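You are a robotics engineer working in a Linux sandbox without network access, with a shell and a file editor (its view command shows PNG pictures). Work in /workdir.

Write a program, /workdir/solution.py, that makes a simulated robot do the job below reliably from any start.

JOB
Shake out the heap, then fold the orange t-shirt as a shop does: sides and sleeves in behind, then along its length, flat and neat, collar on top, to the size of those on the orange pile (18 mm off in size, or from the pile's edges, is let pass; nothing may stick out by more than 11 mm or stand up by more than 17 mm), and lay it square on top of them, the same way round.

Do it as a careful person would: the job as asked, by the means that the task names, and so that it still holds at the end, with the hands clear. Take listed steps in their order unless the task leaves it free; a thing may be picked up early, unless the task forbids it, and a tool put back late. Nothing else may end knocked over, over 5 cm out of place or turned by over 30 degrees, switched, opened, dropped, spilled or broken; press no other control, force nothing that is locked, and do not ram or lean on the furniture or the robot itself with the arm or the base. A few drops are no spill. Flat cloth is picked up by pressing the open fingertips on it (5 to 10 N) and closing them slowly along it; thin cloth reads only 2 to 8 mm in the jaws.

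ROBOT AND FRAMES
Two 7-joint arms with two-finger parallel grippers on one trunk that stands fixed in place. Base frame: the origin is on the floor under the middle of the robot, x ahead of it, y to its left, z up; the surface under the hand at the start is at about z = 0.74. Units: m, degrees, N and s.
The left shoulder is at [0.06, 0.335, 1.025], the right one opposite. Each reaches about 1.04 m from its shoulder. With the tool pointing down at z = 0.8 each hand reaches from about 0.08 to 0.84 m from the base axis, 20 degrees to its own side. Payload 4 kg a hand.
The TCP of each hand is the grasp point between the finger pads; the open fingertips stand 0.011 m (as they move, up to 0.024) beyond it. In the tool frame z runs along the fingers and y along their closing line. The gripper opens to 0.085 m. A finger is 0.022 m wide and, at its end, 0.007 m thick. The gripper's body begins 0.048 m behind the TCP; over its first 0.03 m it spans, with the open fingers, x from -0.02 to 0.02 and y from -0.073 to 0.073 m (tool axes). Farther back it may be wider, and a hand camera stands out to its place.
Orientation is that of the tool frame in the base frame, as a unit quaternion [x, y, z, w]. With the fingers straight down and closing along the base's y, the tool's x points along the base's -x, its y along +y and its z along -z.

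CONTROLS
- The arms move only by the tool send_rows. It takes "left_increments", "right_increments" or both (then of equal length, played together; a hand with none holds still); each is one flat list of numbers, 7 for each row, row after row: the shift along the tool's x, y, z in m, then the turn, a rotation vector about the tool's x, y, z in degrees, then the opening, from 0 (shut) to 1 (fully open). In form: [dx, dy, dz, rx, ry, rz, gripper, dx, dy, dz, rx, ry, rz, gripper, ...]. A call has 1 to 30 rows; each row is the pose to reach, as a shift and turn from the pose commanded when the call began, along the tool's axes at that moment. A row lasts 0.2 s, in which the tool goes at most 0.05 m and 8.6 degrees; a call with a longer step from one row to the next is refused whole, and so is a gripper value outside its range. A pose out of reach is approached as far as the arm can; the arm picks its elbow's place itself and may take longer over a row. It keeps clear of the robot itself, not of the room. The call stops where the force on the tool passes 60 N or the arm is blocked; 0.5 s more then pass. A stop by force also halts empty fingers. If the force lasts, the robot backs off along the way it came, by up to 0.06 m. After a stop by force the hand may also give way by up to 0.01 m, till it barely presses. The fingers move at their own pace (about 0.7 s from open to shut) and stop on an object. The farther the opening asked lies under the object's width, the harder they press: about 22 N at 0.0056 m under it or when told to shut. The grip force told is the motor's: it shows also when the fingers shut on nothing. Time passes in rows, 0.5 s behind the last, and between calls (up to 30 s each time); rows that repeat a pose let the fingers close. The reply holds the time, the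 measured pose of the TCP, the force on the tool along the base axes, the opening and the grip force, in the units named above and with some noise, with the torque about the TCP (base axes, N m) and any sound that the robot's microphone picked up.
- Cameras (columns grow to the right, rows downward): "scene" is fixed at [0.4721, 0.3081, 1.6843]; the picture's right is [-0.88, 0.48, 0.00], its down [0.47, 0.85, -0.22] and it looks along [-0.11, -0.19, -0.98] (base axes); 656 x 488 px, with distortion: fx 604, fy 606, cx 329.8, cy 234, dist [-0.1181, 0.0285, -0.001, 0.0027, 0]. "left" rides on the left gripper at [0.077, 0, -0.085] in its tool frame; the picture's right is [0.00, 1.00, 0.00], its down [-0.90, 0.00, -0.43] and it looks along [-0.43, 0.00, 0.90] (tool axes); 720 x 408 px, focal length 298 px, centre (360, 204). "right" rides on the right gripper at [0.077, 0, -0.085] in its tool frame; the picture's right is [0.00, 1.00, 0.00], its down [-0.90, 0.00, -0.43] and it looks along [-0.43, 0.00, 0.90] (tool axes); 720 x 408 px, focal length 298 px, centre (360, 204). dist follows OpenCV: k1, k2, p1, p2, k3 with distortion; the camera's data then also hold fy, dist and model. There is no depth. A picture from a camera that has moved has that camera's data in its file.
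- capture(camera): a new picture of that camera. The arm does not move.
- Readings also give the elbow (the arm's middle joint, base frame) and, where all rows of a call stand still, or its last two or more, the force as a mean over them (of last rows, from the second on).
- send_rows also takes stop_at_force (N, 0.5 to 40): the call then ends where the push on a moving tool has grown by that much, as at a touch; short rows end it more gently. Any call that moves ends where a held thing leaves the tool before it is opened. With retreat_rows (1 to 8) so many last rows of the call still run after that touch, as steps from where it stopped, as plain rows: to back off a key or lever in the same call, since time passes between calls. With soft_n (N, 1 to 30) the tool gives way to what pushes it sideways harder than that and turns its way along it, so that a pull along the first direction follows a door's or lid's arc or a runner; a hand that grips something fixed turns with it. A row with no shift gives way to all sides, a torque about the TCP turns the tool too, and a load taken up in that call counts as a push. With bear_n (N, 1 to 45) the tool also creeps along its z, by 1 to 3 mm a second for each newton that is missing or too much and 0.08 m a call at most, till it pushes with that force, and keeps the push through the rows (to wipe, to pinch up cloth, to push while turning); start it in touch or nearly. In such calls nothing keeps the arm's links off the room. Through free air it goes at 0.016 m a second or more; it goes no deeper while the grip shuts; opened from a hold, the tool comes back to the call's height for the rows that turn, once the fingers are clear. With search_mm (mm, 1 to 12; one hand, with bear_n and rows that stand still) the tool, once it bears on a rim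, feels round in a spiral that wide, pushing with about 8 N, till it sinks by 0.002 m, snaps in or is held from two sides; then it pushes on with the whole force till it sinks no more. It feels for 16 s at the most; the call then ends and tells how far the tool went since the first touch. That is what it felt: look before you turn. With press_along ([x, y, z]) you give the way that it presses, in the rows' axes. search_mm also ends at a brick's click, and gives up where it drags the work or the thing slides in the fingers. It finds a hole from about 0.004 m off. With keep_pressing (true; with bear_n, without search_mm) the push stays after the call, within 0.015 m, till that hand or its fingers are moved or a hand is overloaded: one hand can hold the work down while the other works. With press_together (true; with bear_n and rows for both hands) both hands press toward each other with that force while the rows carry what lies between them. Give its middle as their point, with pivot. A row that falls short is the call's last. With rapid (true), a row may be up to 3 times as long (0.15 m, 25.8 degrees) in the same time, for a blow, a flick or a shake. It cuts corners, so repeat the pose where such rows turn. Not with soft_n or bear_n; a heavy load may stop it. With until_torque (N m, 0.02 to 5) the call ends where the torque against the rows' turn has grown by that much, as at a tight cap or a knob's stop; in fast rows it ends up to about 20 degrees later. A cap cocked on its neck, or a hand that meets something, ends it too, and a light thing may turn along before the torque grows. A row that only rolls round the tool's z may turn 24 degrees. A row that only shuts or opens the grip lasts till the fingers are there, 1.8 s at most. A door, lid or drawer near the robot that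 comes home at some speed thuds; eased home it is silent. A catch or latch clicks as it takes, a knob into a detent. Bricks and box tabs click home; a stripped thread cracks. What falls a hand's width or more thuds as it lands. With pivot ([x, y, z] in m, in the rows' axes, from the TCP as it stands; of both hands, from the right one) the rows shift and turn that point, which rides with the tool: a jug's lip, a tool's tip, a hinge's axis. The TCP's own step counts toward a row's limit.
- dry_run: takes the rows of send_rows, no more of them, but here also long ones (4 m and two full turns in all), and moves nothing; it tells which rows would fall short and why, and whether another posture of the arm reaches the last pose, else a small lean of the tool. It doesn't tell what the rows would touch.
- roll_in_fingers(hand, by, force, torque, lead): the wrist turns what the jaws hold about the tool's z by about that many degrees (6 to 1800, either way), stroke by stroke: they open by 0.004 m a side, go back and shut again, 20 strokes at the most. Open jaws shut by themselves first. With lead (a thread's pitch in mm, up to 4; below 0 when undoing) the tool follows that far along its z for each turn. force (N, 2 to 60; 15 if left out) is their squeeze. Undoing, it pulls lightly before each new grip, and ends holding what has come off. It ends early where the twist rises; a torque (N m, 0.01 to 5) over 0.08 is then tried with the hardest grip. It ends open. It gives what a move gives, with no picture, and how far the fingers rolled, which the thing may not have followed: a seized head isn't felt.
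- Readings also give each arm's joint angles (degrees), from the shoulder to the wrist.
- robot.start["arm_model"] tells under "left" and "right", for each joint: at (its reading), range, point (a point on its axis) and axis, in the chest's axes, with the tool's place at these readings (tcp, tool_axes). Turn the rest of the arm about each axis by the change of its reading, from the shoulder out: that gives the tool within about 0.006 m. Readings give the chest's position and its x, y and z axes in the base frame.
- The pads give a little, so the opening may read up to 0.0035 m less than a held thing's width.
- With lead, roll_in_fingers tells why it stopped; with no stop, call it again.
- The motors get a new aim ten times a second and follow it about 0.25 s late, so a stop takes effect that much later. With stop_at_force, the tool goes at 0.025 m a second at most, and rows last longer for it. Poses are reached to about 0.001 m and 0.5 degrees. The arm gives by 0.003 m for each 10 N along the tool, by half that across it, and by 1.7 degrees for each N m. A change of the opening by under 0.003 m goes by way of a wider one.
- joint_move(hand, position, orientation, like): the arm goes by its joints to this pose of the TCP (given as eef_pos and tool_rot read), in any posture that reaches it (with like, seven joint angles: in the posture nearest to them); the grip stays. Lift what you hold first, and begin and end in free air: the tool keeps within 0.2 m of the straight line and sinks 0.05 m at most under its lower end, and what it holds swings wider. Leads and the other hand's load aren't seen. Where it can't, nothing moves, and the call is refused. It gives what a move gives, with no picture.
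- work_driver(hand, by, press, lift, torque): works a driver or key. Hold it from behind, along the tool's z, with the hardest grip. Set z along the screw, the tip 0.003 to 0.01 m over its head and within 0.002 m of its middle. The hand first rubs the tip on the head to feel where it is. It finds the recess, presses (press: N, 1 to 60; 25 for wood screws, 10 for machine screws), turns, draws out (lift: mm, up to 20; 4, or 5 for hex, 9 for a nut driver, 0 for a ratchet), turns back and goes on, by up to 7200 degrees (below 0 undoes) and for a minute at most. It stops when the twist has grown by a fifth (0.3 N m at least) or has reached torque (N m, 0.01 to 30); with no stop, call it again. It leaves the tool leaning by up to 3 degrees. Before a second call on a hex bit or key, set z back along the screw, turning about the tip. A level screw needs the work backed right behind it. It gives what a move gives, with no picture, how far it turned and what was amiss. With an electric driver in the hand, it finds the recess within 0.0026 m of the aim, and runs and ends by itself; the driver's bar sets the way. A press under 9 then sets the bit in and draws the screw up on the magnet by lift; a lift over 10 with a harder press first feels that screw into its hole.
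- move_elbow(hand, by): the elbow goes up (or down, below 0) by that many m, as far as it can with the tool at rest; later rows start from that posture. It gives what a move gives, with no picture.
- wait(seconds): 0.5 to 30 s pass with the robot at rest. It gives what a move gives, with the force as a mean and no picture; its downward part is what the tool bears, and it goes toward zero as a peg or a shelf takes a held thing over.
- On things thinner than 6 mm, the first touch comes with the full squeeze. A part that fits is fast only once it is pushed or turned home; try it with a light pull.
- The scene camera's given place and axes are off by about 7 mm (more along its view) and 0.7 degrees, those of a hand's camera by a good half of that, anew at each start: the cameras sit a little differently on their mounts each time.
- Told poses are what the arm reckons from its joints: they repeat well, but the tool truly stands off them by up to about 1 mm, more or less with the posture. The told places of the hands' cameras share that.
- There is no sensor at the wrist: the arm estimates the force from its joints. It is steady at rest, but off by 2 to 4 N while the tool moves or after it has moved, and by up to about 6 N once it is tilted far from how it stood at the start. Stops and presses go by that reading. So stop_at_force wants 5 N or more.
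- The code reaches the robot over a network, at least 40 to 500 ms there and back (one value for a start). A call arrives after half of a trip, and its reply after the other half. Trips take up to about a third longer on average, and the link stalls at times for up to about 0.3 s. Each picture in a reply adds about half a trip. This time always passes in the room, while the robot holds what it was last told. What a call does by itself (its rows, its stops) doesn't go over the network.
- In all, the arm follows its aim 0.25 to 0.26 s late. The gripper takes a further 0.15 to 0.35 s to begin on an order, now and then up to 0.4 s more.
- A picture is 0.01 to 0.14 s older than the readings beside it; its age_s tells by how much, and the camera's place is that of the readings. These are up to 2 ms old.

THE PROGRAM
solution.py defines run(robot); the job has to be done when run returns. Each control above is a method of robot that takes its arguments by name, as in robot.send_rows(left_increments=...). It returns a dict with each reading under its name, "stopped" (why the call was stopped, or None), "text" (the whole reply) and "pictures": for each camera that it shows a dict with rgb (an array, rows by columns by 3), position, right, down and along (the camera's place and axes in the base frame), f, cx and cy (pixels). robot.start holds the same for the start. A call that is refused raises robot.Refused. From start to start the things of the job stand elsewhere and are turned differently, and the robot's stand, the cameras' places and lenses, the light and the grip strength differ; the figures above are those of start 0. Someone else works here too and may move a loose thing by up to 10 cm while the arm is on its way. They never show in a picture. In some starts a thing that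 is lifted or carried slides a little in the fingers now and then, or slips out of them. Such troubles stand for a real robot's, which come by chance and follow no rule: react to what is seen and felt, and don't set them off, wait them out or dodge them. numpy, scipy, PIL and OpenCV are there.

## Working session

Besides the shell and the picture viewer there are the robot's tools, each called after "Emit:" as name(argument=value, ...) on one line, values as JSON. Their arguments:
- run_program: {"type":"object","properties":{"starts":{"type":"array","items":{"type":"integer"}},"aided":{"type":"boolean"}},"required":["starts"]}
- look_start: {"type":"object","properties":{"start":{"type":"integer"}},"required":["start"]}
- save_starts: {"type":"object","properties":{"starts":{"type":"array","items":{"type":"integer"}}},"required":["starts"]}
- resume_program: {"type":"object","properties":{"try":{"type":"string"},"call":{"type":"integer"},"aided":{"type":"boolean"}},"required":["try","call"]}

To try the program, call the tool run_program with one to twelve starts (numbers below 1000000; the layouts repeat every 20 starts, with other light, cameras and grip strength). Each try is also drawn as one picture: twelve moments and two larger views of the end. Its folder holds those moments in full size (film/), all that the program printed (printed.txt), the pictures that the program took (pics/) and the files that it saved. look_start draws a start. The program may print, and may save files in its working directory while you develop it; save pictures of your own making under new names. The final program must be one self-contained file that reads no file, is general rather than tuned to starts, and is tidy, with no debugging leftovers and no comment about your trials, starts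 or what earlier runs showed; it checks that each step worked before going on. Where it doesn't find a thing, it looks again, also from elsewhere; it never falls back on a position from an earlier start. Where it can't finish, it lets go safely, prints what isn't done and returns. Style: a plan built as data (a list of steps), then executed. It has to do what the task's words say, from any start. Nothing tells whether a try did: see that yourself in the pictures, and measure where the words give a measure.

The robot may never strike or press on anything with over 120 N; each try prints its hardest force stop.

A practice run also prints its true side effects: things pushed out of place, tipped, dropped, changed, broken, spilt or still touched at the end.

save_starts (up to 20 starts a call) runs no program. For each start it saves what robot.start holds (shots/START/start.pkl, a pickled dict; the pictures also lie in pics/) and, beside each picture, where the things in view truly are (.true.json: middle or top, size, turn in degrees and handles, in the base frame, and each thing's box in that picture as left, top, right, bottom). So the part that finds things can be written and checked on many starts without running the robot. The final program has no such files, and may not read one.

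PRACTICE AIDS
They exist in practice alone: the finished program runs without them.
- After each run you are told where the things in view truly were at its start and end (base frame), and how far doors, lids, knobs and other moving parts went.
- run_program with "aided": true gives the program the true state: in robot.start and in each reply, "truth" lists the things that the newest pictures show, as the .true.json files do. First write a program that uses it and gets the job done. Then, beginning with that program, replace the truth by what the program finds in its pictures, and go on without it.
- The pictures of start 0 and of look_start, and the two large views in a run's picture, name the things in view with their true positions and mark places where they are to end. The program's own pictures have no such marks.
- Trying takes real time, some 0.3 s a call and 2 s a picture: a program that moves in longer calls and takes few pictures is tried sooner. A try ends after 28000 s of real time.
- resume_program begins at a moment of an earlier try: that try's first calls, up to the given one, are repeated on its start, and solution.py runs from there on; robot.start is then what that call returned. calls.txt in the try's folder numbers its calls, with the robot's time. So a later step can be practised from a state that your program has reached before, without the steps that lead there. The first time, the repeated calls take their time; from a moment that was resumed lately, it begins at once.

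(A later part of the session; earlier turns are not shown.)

```bash
cd /workdir/dev; cat core/c_2job.py
```

```text
# ---------------------------------------------------------------- the job

AHEAD = vec(1, 0)
SEARCH_FROM = vec(0.44, -0.05)
PILE_TOP = 0.04
PACKET_RIM = 0.012
ROUNDING = 0.006  # what the pile's rounded edges take off the size that is seen
MOST_OFF, MOST_OUT, MOST_UP = vec(0.018, 0.011, 0.017) - 0.0015  # the job's limits, less what the camera may err
GAP_TO_PILE = 0.045
SLANT = 40.0
OPEN_SLEEVE = 0.0064  # the least area of a sleeve of which nothing is tucked under
TIME_LIMIT = 2400
REACHING = pointing(AHEAD, 52)  # keeps the wrist back from under a shelf when a hand is both high and far out
PARK = {"left": dict(tip=above((0.45, 0.52), 0.3), yaw=-180.0, grip=NIP_OPENING),
        "right": dict(tip=above((0.47, -0.26), 0.25), yaw=-130.0, grip=NIP_OPENING)}


class Job:
    """The steps and their checks. A frame of the shirt starts at the hem and runs toward the collar."""

    def __init__(self, robot):
        self.robot = robot
        self.hands = Hands(robot)
        self.mount = np.zeros(6)
        self.mount_known = False
        self.near_edge = self.left_border = None
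        self.pile = self.pile_size = None
        self.lane = self.lane_width = self.track = None
        self.sighting = None
        self.pile_is_covered = False

    @property
    def shirt(self):
        if self.sighting is None:
            raise Trouble("the shirt is not in sight")
        return self.sighting

    # ---- looking

    def photo(self, xy, height, yaw):
        """A picture from over `xy`, or from as near as the trunk and the parked right hand allow."""
        xy = np.maximum(xy, (0.28, -0.08 if yaw == -180 else -0.03))
        self.hands.ease()
        self.hands.move({"left": self.hands.camera_at("left", xy, height, yaw), "right": PARK["right"]})
        return Photo(self.robot.capture(camera="left")["pictures"]["left"])

    def find(self, choose, plane, viewpoints):
        """Looks from one viewpoint after the other until `choose` finds a patch that has been seen all round."""
        view, patch = TopView(plane), None
        for viewpoint in viewpoints:
            with suppress(Trouble):
                view.add(self.photo(*viewpoint), self.mount)
            patch = choose(view)
            if patch and len(patch.out_of_sight) < 12:
                break
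        if patch is None:
            raise Trouble("the cloth is not in sight")
        return patch

    def find_folded(self, plane):
        """The folded shirt that lies uppermost at the pile's place."""
        guess = self.pile.origin if self.pile else SEARCH_FROM

        def folded(view):
            for patch in view.patches(GRID[..., 1] < 0.25):
                frame, size = patch.box(AHEAD)
                near = np.linalg.norm(frame.origin - guess) < (0.15 if self.pile else 0.25)
                if near and patch.shows_print() and patch.area > 0.82 * size.prod() and 0.17 < min(size) and max(size) < 0.3:
                    return patch

        offsets = (0, 0.06), (0.12, 0.06), (-0.08, -0.04), (0.05, 0.15)
        return self.find(folded, plane, [(guess + offset, 0.44, -180) for offset in offsets])

    def find_pile(self):
        """The pile, and the free lane of table between it and whatever stands on the left."""
        patch = self.find_folded(PILE_TOP - 0.004)
        self.pile, self.pile_size = patch.box(patch.points.mean(axis=0) - patch.lettering.mean(axis=0))
        beside = GRID[self.gap_to_pile(GRID) < 0.015]
        right = max(beside[beside[:, 0] < max(self.near_edge + 0.25, self.pile.origin[0]), 1])
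        self.lane = Frame(vec(self.near_edge, min((self.left_border + right) / 2, right + 0.28)), AHEAD)
        self.track = Frame(vec(self.near_edge, right + 0.235), AHEAD)
        self.lane_width = 2 * (self.left_border - self.lane.origin[1])

    def gap_to_pile(self, points):
        return (abs(self.pile.local(points)) - self.pile_size / 2).max(axis=-1)

    def find_shirt(self, near, plane, viewpoints):
        """The cloth nearest to `near`. The side of the pile that faces away from the lane is hidden by the pile itself."""
        along, across = np.moveaxis(self.pile.local(GRID), -1, 0)
        off_pile = (self.gap_to_pile(GRID) > 0.018) & ((across > 0) | (along > self.pile_size[0] / 2 + 0.018))

        def nearest(view):
            return max(view.patches(off_pile), default=None,
                       key=lambda patch: np.sum(np.linalg.norm(patch.points - near, axis=1) < 0.25))

        self.sighting = self.find(nearest, plane, viewpoints)
        return self.sighting

    def look(self, near=None):
        """The shirt as it lies now."""
        near = self.lane.world(0.3, 0) if near is None else near
        offsets = (0, 0.06), (0, -0.1), (0.12, 0.16), (0.0, -0.22), (0.13, -0.3)
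        return self.find_shirt(near, SHEET_HEIGHT, [(np.minimum(near + offset, 0.6), 0.56, -90) for offset in offsets])

    def look_closely(self, near):
        """The folded shirt as it lies now."""
        offsets = (0, 0), (-0.08, 0.06), (0.03, -0.08)
        return self.find_shirt(near, PACKET_RIM, [(near + offset, 0.42, -180) for offset in offsets])

    def heights(self, patch, base, offsets):
        photos = [self.photo(patch.points.mean(axis=0) + offset, base + 0.4, -180) for offset in offsets]
        return relief(photos, self.mount, patch, base)

    def survey(self):
        """Finds the table's near edge, whatever stands on the left, the pile and the heap."""
        view = TopView(0)
        view.add(self.photo((0.51, 0.5), 0.56, -90), self.mount)
        self.near_edge = view.border(0, 0.40, 0.2, (0.28, 0.58))
        self.left_border = view.border(1, 0.47, 0.68, (self.near_edge + 0.03, self.near_edge + 0.25))
        self.find_pile()
        self.look()

    def take_stock(self):
        """Lets go, and finds out how things lie after a step that went wrong."""
        self.sighting = None
        self.let_go()
        if self.pile:
            if not self.pile_is_covered:
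                with suppress(Trouble):
                    self.find_pile()
            if self.look().area < 0.07:
                self.look_closely(self.shirt.points.mean(axis=0))

    def calibrate(self):
        """Finds out, once, how the camera sits on the hand."""
        if not self.mount_known:
            viewpoints = (0.42, 0.05, 0.56, -90), (0.33, 0.0, 0.4, -180), (0.3, -0.05, 0.56, -270)
            photos = [self.photo(self.lane.world(along, across), height, yaw) for along, across, height, yaw in viewpoints]
            self.mount, self.mount_known = fit_mount(photos, self.shirt), True
            self.look()

    # ---- shaking out

    def tip_bite(self, tip, **how):
        return Bite(tip, self.shirt.outward(tip), depth=0.034, play=90, **how)

    def is_free(self, points, room=0.04):
        """Whether a hand can bite there: on the table, clear of the pile and of whatever stands on the left."""
        x, y = np.transpose(points)
        return (self.gap_to_pile(points) > room) & (y < self.left_border - 0.04) & (x > self.near_edge + 0.012)

    def free_tip(self, way):
        """The shirt's outermost point toward `way` that a hand can take."""
        free = self.shirt.outline[self.is_free(self.shirt.outline)]
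        if not len(free):
            raise Trouble("no end of the shirt is free")
        return free[np.argmax(free @ way)]

    def first_bite(self, end):
        """One of the shirt's ends; close by the pile, its left one; on the pile, its middle."""
        if self.sighting:
            outline = self.shirt.outline
            for tip in self.shirt.ends()[end], *outline[np.argsort(-outline[:, 1])]:
                if tip[1] > -0.08 and self.is_free(tip, 0.055) and np.linalg.norm(tip - SHOULDER["left"][:2]) < 0.82:
                    return self.tip_bite(tip)
        if not self.pile_is_covered:
            raise Trouble("no end of the shirt is free")
        return Bite(self.pile.origin, self.pile.along, NIP_HALF, 30, yaw=-90, height=PILE_TOP + PACKET_RIM)

    def draw_out(self):
        """Shakes the shirt out from the left hand and lays it down in a line, toward the right."""
        hands = self.hands

        def at(along, across, height, lean):
            tip = above(self.lane.world(along, across), height)
            return {"left": dict(tip=tip, yaw=-180.0, lean=least_lean("left", tip, lean))}

        hands.move({**PARK, "left": dict(tip=hands.tip("left") + 0.22 * UP)}, at(0.38, 0.1, 0.58, REACHING))
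        self.pile_is_covered = False
        hands.shake(0.07)
        hands.move(at(0.44, 0.19, 0.49, REACHING), at(0.15, -0.2, 0.03, UPRIGHT))
        hands.release(["left"])

    def lay_toward_robot(self):
        """Shakes the shirt out between both hands and lays it down with the held edge nearest."""
        hands, lane = self.hands, self.lane
        pair = Pair(hands, hands.span() - 0.005)
        hands.move({hand: dict(tip=hands.tip(hand) + 0.12 * UP) for hand in HANDS}, pair.at(lane, 0.36, 0.5))
        hands.ease()
        pair.span = min(hands.pull_taut(min(pair.span + 0.12, 0.58)), self.lane_width - 0.04)
        hands.move(pair.at(lane, 0.36, 0.5))
        hands.shake()
        legs = pair.at(lane, 0.53, 0.45, REACHING), {"rows": 2}, pair.at(lane, 0.53, 0.42, REACHING), pair.at(lane, 0.17, 0.06)
        pair.span = min(pair.span, self.lane_width - 0.11)
        hands.move(*legs, pair.at(lane, 0.08, 0.012))
        hands.release(HANDS)

    def better_bites(self):
        """What hung lowest takes the place of the nearer end; if that is the hem, the sleeve beside it that of the other."""
        ends, new = {side: self.free_tip(vec(-0.5, side)) for side in (1, -1)}, self.free_tip(AHEAD)
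        side = min(ends, key=lambda side: np.linalg.norm(new - ends[side]))
        if self.shirt.is_corner(new):
            side, new = -side, self.free_tip(vec(1, -side))
        if np.linalg.norm(new - ends[side]) < 0.08:
            raise Trouble("no sleeve shows")
        ends[side] = new
        return {"left": self.tip_bite(ends[1]), "right": self.tip_bite(ends[-1])}

    def spread(self, bites):
        """Hangs the shirt from two bites, then from better ones, until it hangs by its sleeves and lands with a straight hem."""
        for _ in range(5):
            self.hands.nip(bites)
            self.lay_toward_robot()
            if self.look().hem(AHEAD):
                return self.calibrate()
            bites = self.better_bites()

    def shake_out(self):
        """Ends with the shirt spread out and its hem farthest."""
        for end in 0, 1, 1, 0, 1:
            self.hands.nip({"left": self.first_bite(end)})
            self.draw_out()
            line = np.diff(self.look().ends(), axis=0)[0]
            if np.linalg.norm(line) > 0.445:
                return self.spread({hand: self.tip_bite(self.free_tip(side * line)) for hand, side in zip(HANDS, (1, -1))})

    def corner_bite(self, frame, side, **how):
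        """A bite across a side edge, at the end where the frame has its origin."""
        across = np.median(self.shirt.edge(frame, vec(0, side), 0.008, 0.03)[:, 1])
        inside = across - side * 0.02
        along = np.median(self.shirt.edge(frame, vec(-1, 0), inside - 0.015, inside + 0.015)[:, 0])
        return Bite(frame.world(along + 0.014, across), side * frame.across, **how)

    def lay_flat(self):
        """Hangs the shirt by its hem in front of the table and draws it up over the edge, which spreads the sleeves."""
        hands, track, hem, back = self.hands, self.track, self.shirt.hem(AHEAD), pointing(-AHEAD, 15)
        if not hem:
            raise Trouble("the hem does not lie straight")
        bites = {hand: self.corner_bite(hem, side, play=10, yaw=bearing(-hem.along) - 180) for hand, side in zip(HANDS, (-1, 1))}
        hands.nip(bites, force=10, tilt=8)
        pair, end = Pair(hands, hands.span() + 0.005), max(0.53, 0.76 - self.near_edge)
        hands.move({hand: dict(tip=hands.tip(hand) + 0.1 * UP + 0.08 * flat(hem.along)) for hand in HANDS},
                   pair.at(track, 0.24, 0.33), pair.at(track, 0.16, 0.53))
        hands.ease()
        hands.move(pair.at(track, -0.04, 0.53), {"rows": 5})
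        hands.move(pair.at(track, -0.08, 0.46), pair.at(track, -0.08, 0.22, back), pair.at(track, 0.05, 0.18, back),
                   pair.at(track, 0.16, 0.1), pair.at(track, 0.27, 0.07),
                   pair.at(track, end - 0.1, 0.04, level=True), pair.at(track, end, 0.006, level=True))
        hands.release(HANDS)
        self.look()

    def turn_face_down(self):
        """Swaps the sleeves between the hands: a quarter turn in the air, down toward the pile, and a quarter turn again."""
        if not self.shirt.shows_print():
            return
        hands = self.hands
        hands.nip({hand: self.tip_bite(self.free_tip(vec(-0.6, side))) for hand, side in zip(HANDS, (1, -1))})
        pair = Pair(hands, min(hands.span(), 0.38))
        x = max(0.48, self.near_edge + 0.24)
        left, right = self.left_border - 0.2, GRID[self.gap_to_pile(GRID) < 0, 1].max() + 0.09
        stations = (left, 30, 0.48), (left - 0.03, 60, 0.33), (right + 0.1, 90, 0.1), (right, 95, 0.012)
        hands.move({hand: dict(tip=hands.tip(hand) + 0.12 * UP) for hand in HANDS},
                   *(pair.at(Frame(vec(x, y), heading(turn)), 0, height) for y, turn, height in stations))
        hands.release(HANDS)
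        self.look()
        self.spread({"left": self.tip_bite(self.free_tip(vec(1, -0.6)), yaw=-270),
                     "right": self.tip_bite(self.free_tip(vec(-1, -0.6)), yaw=-250, lean=(0, 30))})
        self.lay_flat()

    # ---- folding

    @property
    def half_width(self):
        return self.pile_size[1] / 2 + 0.001

    def spine(self, *sides):
        """The shirt's frame: midway between both side edges, or half a folded shirt inside the one given."""
        shirt, inside = self.shirt, self.half_width if len(sides) == 1 else 0.0
        hemward = max((heading(slant) for slant in np.arange(-20, SLANT + 15, 2)),
                      key=lambda way: np.sum((shirt.tip(way) - shirt.outline) @ way < 0.015))
        frame = Frame(shirt.points.mean(axis=0), -hemward)
        frame.origin = frame.world(frame.local(shirt.outline)[:, 0].min(), 0)
        for _ in range(4):
            lines = [fit_line(shirt.edge(frame, vec(0, side), 0.05, 0.25)) - vec(0, side * inside) for side in sides]
            slope, offset = np.mean(lines, axis=0)
            frame = Frame(frame.world(0, offset), unit(frame.along + slope * frame.across))
            frame.origin = frame.world(np.median(shirt.edge(frame, vec(-1, 0), -0.08, 0.08)[:, 0]), 0)
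        return frame

    def length(self, frame):
        return frame.local(self.shirt.outline)[:, 0].max()

    def sleeve_bite(self, frame, side):
        outward = unit(side * frame.across + 0.3 * frame.along)
        return Bite(self.shirt.tip(outward), outward, 0.03)

    def end_bites(self, frame, places, depth, stances):
        """Bites at two places across the end where the frame has its origin. A stance is a yaw and a lean to the left."""
< truncated lines 301-304 >
... bites[hand] = Bite(frame.world(along, at), -frame.along, depth, 25, (0, lean), yaw)
        return bites

    def fold(self, crease, bites, misses, leans=None, rise=0.5):
        """Folds over the line across `crease`, along which the flap points. Each hand misses its mirror image by so much."""
        hands = self.hands
        hands.nip(bites, force=9, tilt=5)
        ends = {}
        for hand in bites:
            out, across = crease.local(hands.tip(hand)[:2])
            ends[hand] = above(crease.world(*vec(-out, across) + misses[hand]), 0.018)
        hands.turn_over(ends, leans or {hand: hands.pose[hand].lean for hand in bites}, rise)
        hands.slip_off(-crease.along)

    def slide(self, frame, goals, spots, height=SHEET_HEIGHT):
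        """Slides the shirt so that its frame comes to each of `goals` in turn.

        Each hand presses at a spot of that frame, leaning toward a bearing that it has in the last goal.
        """
        def poses(place):
            turn = (bearing(place.along) - bearing(goals[-1].along) + 180) % 360 - 180
            return {hand: touching(hand, above(place.world(*spot), height), way + turn - 180, 5, 20 * heading(way + turn))
                    for hand, (spot, way) in spots.items()}

        self.hands.slide([poses(place) for place in (frame, *goals)])

    def sleeve_area(self, frame, side):
        body = np.median(side * self.shirt.edge(frame, vec(0, side), 0.05, 0.25)[:, 1])
        return np.sum(side * frame.local(self.shirt.points)[:, 1] > body + 0.01) * CELL ** 2

    def lift_sleeve(self, frame, side):
        """Draws a sleeve up by the shoulder till its cuff hangs free, sets it down trailing, and takes out the slack."""
        hands, out, shoulder = self.hands, side * frame.across, side * 0.17
        along = np.median(self.shirt.edge(frame, vec(1, 0), shoulder - 0.01, shoulder + 0.01)[:, 0])
        hands.move(PARK)
        hands.nip({"right": Bite(frame.world(along, shoulder), unit(frame.along + 0.4 * out), 0.024, 25)}, force=9, tilt=5)
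        path = (0.0, 0.11), (0.09, 0.11), (0.09, 0.105), (0.01, 0.012), (0.08, 0.008)
        hands.move(*({"right": hands.shifted("right", far * flat(out) + up * UP)} for far, up in path), step=0.03)
        hands.release(["right"])
        self.look(frame.world(0.3, 0))

    def smooth_sleeve(self, side, slide):
        """Lets a sleeve trail out flat behind the sliding shirt. While it stays tucked under, it is lifted free first."""
        frame = slide()
        for enough in OPEN_SLEEVE, 0.9 * OPEN_SLEEVE:
            if self.is_long(frame) and self.sleeve_area(frame, side) < enough:
                self.lift_sleeve(frame, side)
                frame = slide()

    def slide_left(self):
        """Slides the shirt to the left, away from the pile. The hands part a little, which draws out a wrinkle between them."""
        place = vec(max(0.77, self.near_edge + 0.54), min(self.track.origin[1] + 0.11, self.left_border - 0.2))
        self.slide(self.spine(1, -1), [Frame(place, -1.025 * AHEAD)], {"left": ((0.06, -0.12), 0), "right": ((0.37, -0.11), 70)})
        self.look()
        return self.spine(1, -1)

    def smooth_right(self):
        self.smooth_sleeve(1, self.slide_left)

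    def fold_right(self):
        frame = self.spine(1, -1)
        out = frame.across
        bites = {"left": self.corner_bite(frame, 1, depth=0.02), "right": self.sleeve_bite(frame, 1)}
        leans = {"left": pointing(AHEAD + 1.2 * out, 35), "right": pointing(-out, 15)}
        self.fold(Frame(frame.world(0, self.half_width), out), bites, {"left": (0.0, 0), "right": (0.018, 0)}, leans)
        self.look()

    def place_beside_pile(self, slant=0.0):
        """The frame of the shirt when it lies with its right crease just clear of the pile; aslant, it lies farther out."""
        part = min(1.0, slant / 30)
        frame = Frame(vec(max(0.78 + 0.09 * part, self.near_edge + 0.53), 0.6), -heading(slant))
        crease = np.array([frame.world(along, self.half_width) for along in np.linspace(0, 2 * self.pile_size[0], 40)])
        shifts = np.arange(0, 0.45 - 0.25 * part, CELL)
        shift = next((shift for shift in shifts if self.gap_to_pile(crease - (0, shift)).min() < 0.04 - 0.012 * part), shifts[-1])
        return Frame(frame.origin - (0, shift), frame.along)

    def place_aslant(self):
        """As much aslant as there is room for on the left."""
        places = [self.place_beside_pile(slant) for slant in np.linspace(SLANT, SLANT - 9, 4)]
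        return next((place for place in places if place.world(0, -0.21)[1] < self.left_border), places[-1])

    def slide_aslant(self):
        """Slides the collar end toward the right hand, so that it can take the left sleeve."""
        frame, goal = self.spine(1), self.place_aslant()
        self.slide(frame, [frame.halfway(goal), goal], {"left": ((0.06, 0.06), 15), "right": ((0.39, 0.07), 80)})
        self.look(goal.world(0.3, -0.05))
        return self.spine(1)

    def smooth_left(self):
        self.smooth_sleeve(-1, self.slide_aslant)

    def fold_left(self):
        frame = self.spine(1)
        out = -frame.across
        bites = {"left": self.corner_bite(frame, -1, depth=0.02), "right": self.sleeve_bite(frame, -1)}
        leans = {"left": pointing(1.2 * out - frame.along, 35), "right": pointing(0.6 * out - frame.along, 30)}
        self.fold(Frame(frame.world(0, -self.half_width), out), bites, {"left": (0.0, 0.005), "right": (0.018, 0)}, leans)
        self.look(frame.world(0.3, 0))

    def slide_straight(self):
        """Slides the strip alongside the pile, where both hands reach both of its ends."""
        frame = self.spine(1, -1)
        goals = [self.place_beside_pile(slant) for slant in np.linspace(bearing(-frame.along), 0, 4)[1:]]
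        self.slide(frame, goals, {"left": ((0.05, 0.05), -20), "right": ((0.42, 0.03), 40)}, PACKET_RIM)
        self.look(goals[-1].world(0.25, 0))

    def fold_length(self):
        """Folds the collar over to the hem, in a low roll that keeps the sleeves in their place."""
        frame = self.spine(1, -1)
        length = self.length(frame)
        top = Frame(frame.world(length, 0), -frame.along)
        neck = np.mean([top.local(self.shirt.tip(frame.along + side * frame.across / 4))[1] for side in (1, -1)])
        bites = self.end_bites(top, np.clip(neck, -0.012, 0.012) + vec(0.064, -0.064), 0.028, ((-90, -12), (-270, 12)))
        misses = {"left": (-0.004, -0.002), "right": (-0.004, 0.002)}
        self.fold(Frame(frame.world(length / 2, 0), frame.along), bites, misses, rise=0.33)
        self.look_closely(frame.world(length / 4, 0))

    # ---- onto the pile

    def place_behind_pile(self):
        return Frame(self.pile.world(self.pile_size[0] + GAP_TO_PILE, 0), self.pile.along)

    def slide_behind(self):
        """Slides the folded shirt round the pile's corner until it lies in line with the pile."""
        self.find_pile()
        frame, goal = self.shirt.rectangle(AHEAD)[0], self.place_behind_pile()
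        along, across = goal.local(frame.origin)
        clear = Frame(goal.world(max(0.0, along / 2), across if along < 0 else across / 2), goal.along)
        self.slide(frame, [clear, goal], {"left": ((-0.02, 0.078), -35), "right": ((-0.02, -0.062), 30)}, 0.016)
        self.look_closely(goal.origin)

    def lay_on_pile(self):
        """Takes the shirt by its fold and draws it up onto the pile, flat all the way."""
        hands = self.hands
        self.find_pile()
        packet, size = self.shirt.rectangle(self.pile.along)
        fold = Frame(packet.world(-size[0] / 2, 0), packet.along)
        hands.nip(self.end_bites(fold, (0.075, -0.075), 0.03, ((-90, -27), (-90, 15))), force=9, tilt=8)
        starts = dict(hands.pose)
        turn = bearing(self.pile.along) - bearing(packet.along)

        def held(along, height):
            leg = {}
            for hand, start in starts.items():
                tip = above(self.pile.world(*packet.local(start.tip[:2]) + (along, 0)), height)
                leg[hand] = dict(tip=tip, yaw=start.yaw + turn, lean=least_lean(hand, tip, start.lean))
            return leg

        first = self.pile.local(packet.origin)[0]
        self.pile_is_covered = True
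        hands.move(held(first - 0.03, PILE_TOP + 0.05), held(first - 0.12, PILE_TOP + 0.08), held(0.06, PILE_TOP + 0.06),
                   held(-0.014, PILE_TOP + 0.022), step=0.02)
        hands.slip_off(-self.pile.along)

    def let_go(self):
        """Lays down in the lane whatever hangs from a hand, and takes the open hands out of the way."""
        hands = self.hands
        held = [hand for hand in hands.holding() if hands.tip(hand)[2] > TABLE + 0.035][:1]
        free = [hand for hand in HANDS if hand not in held]
        hands.move({"rows": 4, **{hand: dict(grip=NIP_OPENING) for hand in free}},
                   {hand: hands.shifted(hand, max(0.0, TABLE + 0.12 - hands.tip(hand)[2]) * UP) for hand in free})
        hands.ease()
        hands.move({hand: PARK[hand] for hand in free})
        for hand in held:
            along, across = self.lane.local(hands.tip(hand)[:2])
            path = [(max(along, -0.03), across, 0.2 if along > 0.3 else 0.52),
                    (0.3, -0.08, 0.52), (0.4, -0.08, 0.35), (0.2, -0.08, 0.03)]
            hands.move(*({hand: dict(tip=above(self.lane.world(*place), height))} for *place, height in path))
            hands.release([hand])

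    # ---- checks

    def sees_shirt(self):
        return bool(self.sighting) or self.pile_is_covered

    def is_spread(self):
        return bool(self.shirt.hem(AHEAD))

    def is_long(self, frame):
        return abs(self.length(frame) / self.pile_size[0] - 2.1) < 0.13

    def crease_is_true(self, frame, side):
        crease = side * self.shirt.edge(frame, vec(0, side), 0.02, self.length(frame) - 0.06)[:, 1]
        return self.half_width - 0.02 < crease.min() and crease.max() < self.half_width + 0.013

    def is_flat(self):
        return self.is_spread() and self.is_long(self.spine(1, -1))

    def is_face_down(self):
        return self.is_flat() and not self.shirt.shows_print()

    def has_right_sleeve_out(self):
        return self.is_face_down() and self.sleeve_area(self.spine(1, -1), 1) > 0.7 * OPEN_SLEEVE

    def is_half_folded(self):
        frame = self.spine(1)
        return self.is_long(frame) and self.crease_is_true(frame, 1) and self.sleeve_area(frame, -1) > 0.05 * OPEN_SLEEVE

    def lies_aslant(self):
        frame = self.spine(1)
        in_place = frame.is_near(self.place_aslant(), 0.03, 7)
        return in_place and self.is_half_folded() and self.sleeve_area(frame, -1) > 0.7 * OPEN_SLEEVE

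    def is_strip(self):
        frame = self.spine(1, -1)
        return self.is_long(frame) and self.crease_is_true(frame, 1) and self.crease_is_true(frame, -1)

    def lies_straight(self):
        return self.is_strip() and self.spine(1, -1).is_near(self.place_beside_pile(), 0.03, 7)

    def is_packet(self, patch, most_out):
        """Whether it lies chest up, has the size of the shirts on the pile, and nothing sticks out."""
        frame, size = patch.rectangle(AHEAD)
        off = abs(size - self.pile_size - ROUNDING).max()
        return patch.shows_print() and off < MOST_OFF and patch.sticks_out(frame, size) < most_out

    def is_level(self, patch, base, most_up):
        """Whether it is as thick as a folded shirt, and nothing stands up from it. In doubt it looks again from elsewhere."""
        for offsets in ((-0.01, 0.09), (0.04, 0.01)), ((-0.04, 0.02), (0.02, 0.09)):
            with suppress(Trouble):
                usual, highest = np.percentile(self.heights(patch, base, offsets), (50, 99.7))
                if usual > 0.012 and highest - usual < most_up:
                    return True
        return False

    def is_neat(self):
        return self.is_packet(self.shirt, 0.015) and self.is_level(self.shirt, 0.0, 0.025)

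    def is_behind_pile(self):
        return self.is_packet(self.shirt, 0.015) and self.shirt.rectangle(AHEAD)[0].is_near(self.place_behind_pile(), 0.025, 7)

    def is_on_pile(self):
        if not self.pile_is_covered:
            return False
        patch = self.find_folded(PILE_TOP + PACKET_RIM)
        square = patch.sticks_out(self.pile, self.pile_size + ROUNDING) < MOST_OFF
        return square and self.is_packet(patch, MOST_OUT) and self.is_level(patch, PILE_TOP, MOST_UP)


# ---------------------------------------------------------------- the plan

@dataclass
class Step:
    name: str
    do: Callable
    check: Callable
    tries: int = 2


PLAN = [
    Step("find the pile and the heap", Job.survey, Job.sees_shirt, 3),
    Step("shake out the heap", Job.shake_out, Job.is_spread, 12),
    Step("lay the shirt flat", Job.lay_flat, Job.is_flat, 3),
    Step("turn it face down", Job.turn_face_down, Job.is_face_down),
    Step("smooth out the right sleeve", Job.smooth_right, Job.has_right_sleeve_out),
    Step("fold in the right side and sleeve", Job.fold_right, Job.is_half_folded),
    Step("smooth out the left sleeve", Job.smooth_left, Job.lies_aslant),
    Step("fold in the left side and sleeve", Job.fold_left, Job.is_strip),
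    Step("slide the shirt alongside the pile", Job.slide_straight, Job.lies_straight),
    Step("fold the shirt along its length", Job.fold_length, Job.is_neat),
    Step("slide it in line with the pile", Job.slide_behind, Job.is_behind_pile, 3),
    Step("lay it on the pile", Job.lay_on_pile, Job.is_on_pile),
]


def succeeds(job, action, quietly=False):
    """Runs a step or a check."""
    try:
        result = action(job)
        return result is None or bool(result)
    except (Trouble, job.robot.Refused, ValueError) as trouble:
        if not quietly:
            print(f"{action.__name__}: {trouble}.")
        return False


def next_step(job, failed, tried):
    """The step that follows the last one whose result stands, if it has tries left. A survey that worked is kept."""
    for at in range(failed + 1, 0, -1):
        if (at > failed or tried[at] < PLAN[at].tries) and succeeds(job, PLAN[at - 1].check, quietly=True):
            return at
    return 0 if failed == 0 and tried[0] < PLAN[0].tries else None


def run(robot):
    job, tried, at = Job(robot), [0] * len(PLAN), 0
    while at < len(PLAN):
        step = PLAN[at]
        tried[at:] = [tried[at] + 1] + [0] * (len(PLAN) - at - 1)
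        if succeeds(job, step.do) and succeeds(job, step.check):
            at += 1
            continue
        print(f"Not right yet: {step.name}.")
        any(succeeds(job, Job.take_stock) for _ in range(2))
        failed, at = at, next_step(job, at, tried)
        if at is None or at <= failed and job.hands.reply["t"] > TIME_LIMIT:
            print("Not done:", "; ".join(step.name for step in PLAN[failed:]))
            return
    print("The shirt lies folded on the pile.")
```

```bash
cd /workdir/dev; cat core/a_arms.py
```

```text
"""Shake out a heaped t-shirt, fold it as a shop does and lay it square on the pile."""
from contextlib import suppress
from dataclasses import dataclass, replace
from functools import cached_property
from typing import Callable

import cv2
import numpy as np
from scipy import ndimage
from scipy.optimize import least_squares
from scipy.spatial.transform import Rotation

HANDS = ("left", "right")
SHOULDER = {"left": np.array([0.06, 0.335, 1.025]), "right": np.array([0.06, -0.335, 1.025])}
UPPER_ARM, FOREARM, WRIST_TO_TIP = 0.421, 0.314, 0.332
NEAREST = 0.28
EASY_BEND = 105
TCP_TO_TIP = 0.022
TIP_TO_CAMERA = np.array([0.077, 0.0, -0.107])
HALF_JAW = 0.0425
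GIVE_PER_NEWTON = 0.0003
TABLE = 0.74
UP = np.array([0.0, 0.0, 1.0])
UPRIGHT = Rotation.identity()


class Trouble(Exception):
    """A step did not work."""


def vec(*values):
    return np.array(values, float)


def unit(v):
    return np.asarray(v, float) / (np.linalg.norm(v) + 1e-12)


def left_of(v):
    return vec(-v[1], v[0])


def heading(degrees):
    return vec(np.cos(np.radians(degrees)), np.sin(np.radians(degrees)))


def bearing(v):
    return np.degrees(np.arctan2(v[1], v[0]))


def above(xy, height):
    return vec(xy[0], xy[1], TABLE + height)


def flat(xy):
    return vec(xy[0], xy[1], 0.0)


def pointing(way, degrees):
    """The lean that swings the fingertips from straight down toward `way`."""
    return Rotation.from_rotvec(np.radians(degrees) * np.cross(unit(flat(way)), UP))


# ---------------------------------------------------------------- the arms

@dataclass
class Pose:
    """The shut fingertips' place; the tool's turn about the vertical, its lean and its opening."""
    tip: np.ndarray
    yaw: float
    lean: Rotation
    grip: float

    @property
    def rot(self):
        return self.lean * Rotation.from_euler("z", self.yaw, degrees=True) * Rotation.from_quat([0, 1, 0, 0])

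    @property
    def tcp(self):
        return self.tip - TCP_TO_TIP * self.rot.apply(UP)

    def toward(self, other, part):
        lean = self.lean * Rotation.from_rotvec(part * (self.lean.inv() * other.lean).as_rotvec())
        return Pose(self.tip + part * (other.tip - self.tip), self.yaw + part * (other.yaw - self.yaw),
                    lean, self.grip + part * (other.grip - self.grip))


def highest_elbow(wrist):
    """Where the elbow is at its highest; both it and the wrist are reckoned from the shoulder."""
    reach, out = np.linalg.norm(wrist), unit(wrist)
    along = (UPPER_ARM ** 2 - FOREARM ** 2 + reach ** 2) / (2 * reach)
    return along * out + np.sqrt(max(0.0, UPPER_ARM ** 2 - along ** 2)) * unit(UP - out * out[2])


def stretch(hand, tip, axis):
    """How far the wrist is from the shoulder, and how far it is bent with the elbow up."""
    wrist = tip - WRIST_TO_TIP * axis - SHOULDER[hand]
    return np.linalg.norm(wrist), np.degrees(np.arccos(np.clip(unit(wrist - highest_elbow(wrist)) @ axis, -1, 1)))


def least_lean(hand, tip, start=UPRIGHT, way=None, farthest=0.7, most_bend=114):
    """The least further lean, outward or toward `way`, with which the arm reaches `tip` at ease, or else the easiest."""
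    out = (tip - SHOULDER[hand])[:2]
    way = out if way is None else way * np.sign(way @ out)
    sense = -1 if stretch(hand, tip, start.apply(-UP))[0] < NEAREST else 1
    choices = {}
    for degrees in range(0, 75 * sense, sense):
        lean = pointing(way, degrees) * start
        reach, bend = stretch(hand, tip, lean.apply(-UP))
        if NEAREST <= reach <= farthest and bend <= most_bend:
            choices[bend] = lean
            if bend <= EASY_BEND:
                break
    if not choices:
        raise Trouble(f"the {hand} hand cannot reach {np.round(tip, 2)}")
    return choices[min(choices)]


def level_lean(hand, tip, yaw, wish):
    """The lean that keeps both fingertips at the same height, as near as may be to `wish` (a way times degrees)."""
    return least_lean(hand, tip, pointing(heading(yaw), heading(yaw) @ wish), heading(yaw), 0.685, EASY_BEND)


def nearest_yaw(closing, near):
    """The yaw nearest to `near` at which the jaws close along `closing`."""
    return (bearing(closing) - near) % 180 + near - 90


class Arms:
    """Moves the hands through legs. A leg gives, for each hand, the fields of Pose that change."""

    def __init__(self, robot):
        self.robot = robot
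        self.reply = robot.start
        self.pose = {}
        self.pushed_in = dict.fromkeys(HANDS, 0.0)
        for hand in HANDS:
            width = self.width(hand)
            self.measure(hand, -90.0, min(1.0, width / (2 * HALF_JAW)) if width > 0.015 else 0.0)

    def measure(self, hand, near_yaw, grip):
        rot = Rotation.from_quat(self.reply[hand + "_tool_rot"])
        axis = rot.apply(UP)
        lean = pointing(axis[:2], np.degrees(np.arccos(np.clip(-axis[2], -1, 1))))
        yaw = (bearing((lean.inv() * rot).apply([-1, 0, 0])) - near_yaw + 180) % 360 + near_yaw - 180
        self.pose[hand] = Pose(np.array(self.reply[hand + "_eef_pos"]) + TCP_TO_TIP * axis, yaw, lean, grip)

    def tip(self, hand):
        return self.pose[hand].tip.copy()

    def width(self, hand):
        return self.reply[hand + "_gripper_width"]

    def holds(self, hand):
        return self.pose[hand].grip == 0 and self.width(hand) > 0.0007

    def check_hold(self, hands):
        for hand in hands:
            if not self.holds(hand):
                raise Trouble(f"the {hand} hand has no cloth in it")

    def rows(self, legs, step, turn):
        """Cuts the legs into rows, each a Pose for every hand that moves."""
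        now = {hand: self.pose[hand] for hand in HANDS if any(hand in leg for leg in legs)}
        rows = []
        for leg in legs:
            goal, count = {}, leg.get("rows", 1)
            for hand, pose in now.items():
                change = dict(leg.get(hand, {}))
                if "tip" in change and "lean" not in change:
                    change["lean"] = least_lean(hand, change["tip"])
                goal[hand] = replace(pose, **change)
                swing = np.degrees((pose.lean.inv() * goal[hand].lean).magnitude())
                angle = np.hypot(abs(goal[hand].yaw - pose.yaw), swing) + 0.3 * min(swing, abs(goal[hand].yaw - pose.yaw))
                way = np.linalg.norm(goal[hand].tip - pose.tip) + TCP_TO_TIP * np.radians(swing)
                count = max(count, int(np.ceil(way / leg.get("step", step))), int(np.ceil(angle / turn)))
            rows += [{hand: now[hand].toward(goal[hand], k / count) for hand in now} for k in range(1, count + 1)]
            now = goal
        return rows

    def send(self, rows, **options):
        """One call of send_rows. Tells whether the hands came to its last row."""
        increments = {}
        for hand in rows[0]:
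            rot = self.pose[hand].rot
            origin, back = self.pose[hand].tcp + self.pushed_in[hand] * rot.apply(UP), rot.inv()
            increments[hand + "_increments"] = [
                float(value) for row in rows for value in
                (*back.apply(row[hand].tcp - origin), *(back * row[hand].rot).as_rotvec(degrees=True), row[hand].grip)]
        self.reply = self.robot.send_rows(**increments, **options)
        arrived = not self.reply["stopped"]
        for hand, goal in rows[-1].items():
            self.measure(hand, (self.pose[hand].yaw + goal.yaw) / 2, goal.grip)
            self.pushed_in[hand] = GIVE_PER_NEWTON * options.get("bear_n", 0.0)
            arrived = arrived and np.linalg.norm(self.tip(hand) - goal.tip) < 0.015
        return arrived

    def move(self, *legs, step=0.048, turn=8.2, **options):
        """Plays the legs. After a stop in mid-air with the cloth still in hand it goes on, twice at most."""
        rows, stops = self.rows(legs, step, turn), 0
        while rows:
            part, rows = rows[:30], rows[30:]
            held = [hand for hand in part[0] if self.holds(hand) and all(row[hand].grip == 0 for row in part)]
            arrived = self.send(part, **options)
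            self.check_hold(held)
            if not arrived:
                stops += 1
                low = min(self.tip(hand)[2] for hand in part[0]) < TABLE + 0.15
                if stops > 2 or low or not held or not self.reply["stopped"]:
                    raise Trouble(f"a move fell short ({self.reply['stopped'] or 'out of reach'})")
                gaps = [sum(np.linalg.norm(row[hand].tip - self.tip(hand)) for hand in row) for row in part]
                rest = part[int(np.argmin(gaps)):] + rows
                rows = self.rows([{hand: vars(pose) for hand, pose in rest[0].items()}], step / 2, turn) + rest[1:]

    def ease(self, hands=HANDS):
        """Turns back a wrist that has flipped over, and raises an elbow that has drifted out to the side."""
        for hand in hands:
            joints = np.array(self.reply[hand + "_joint angles"])
            if joints[5] < -30 and self.tip(hand)[2] > TABLE + 0.2:
                like = vec(*joints[:4], joints[4] % 360 - 180, -joints[5], joints[6] % 360 - 180).tolist()
                with suppress(self.robot.Refused):
                    self.reply = self.robot.joint_move(hand=hand, position=list(self.reply[hand + "_eef_pos"]),
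                                                       orientation=list(self.reply[hand + "_tool_rot"]), like=like)
            pose, elbow = self.pose[hand], self.reply[hand + "_elbow"] - SHOULDER[hand]
            top = highest_elbow(pose.tip - WRIST_TO_TIP * pose.rot.apply(UP) - SHOULDER[hand])
            if np.linalg.norm(top - elbow) > 0.04 and top[2] > elbow[2] + 0.002:
                with suppress(self.robot.Refused):
                    self.reply = self.robot.move_elbow(hand=hand, by=float(top[2] - elbow[2] + 0.01))

    def camera_at(self, hand, xy, height, yaw=-90.0, tipped=14):
        """The change that puts the hand's camera over `xy`, with the open fingers out of its way."""
        lean = start = pointing(heading(yaw + 180), tipped)
        for _ in range(3):
            tip = above(xy, height) - Pose(None, yaw, lean, 1.0).rot.apply(TIP_TO_CAMERA)
            lean = least_lean(hand, tip, start)
        return dict(tip=tip, yaw=yaw, lean=lean, grip=1.0)
```

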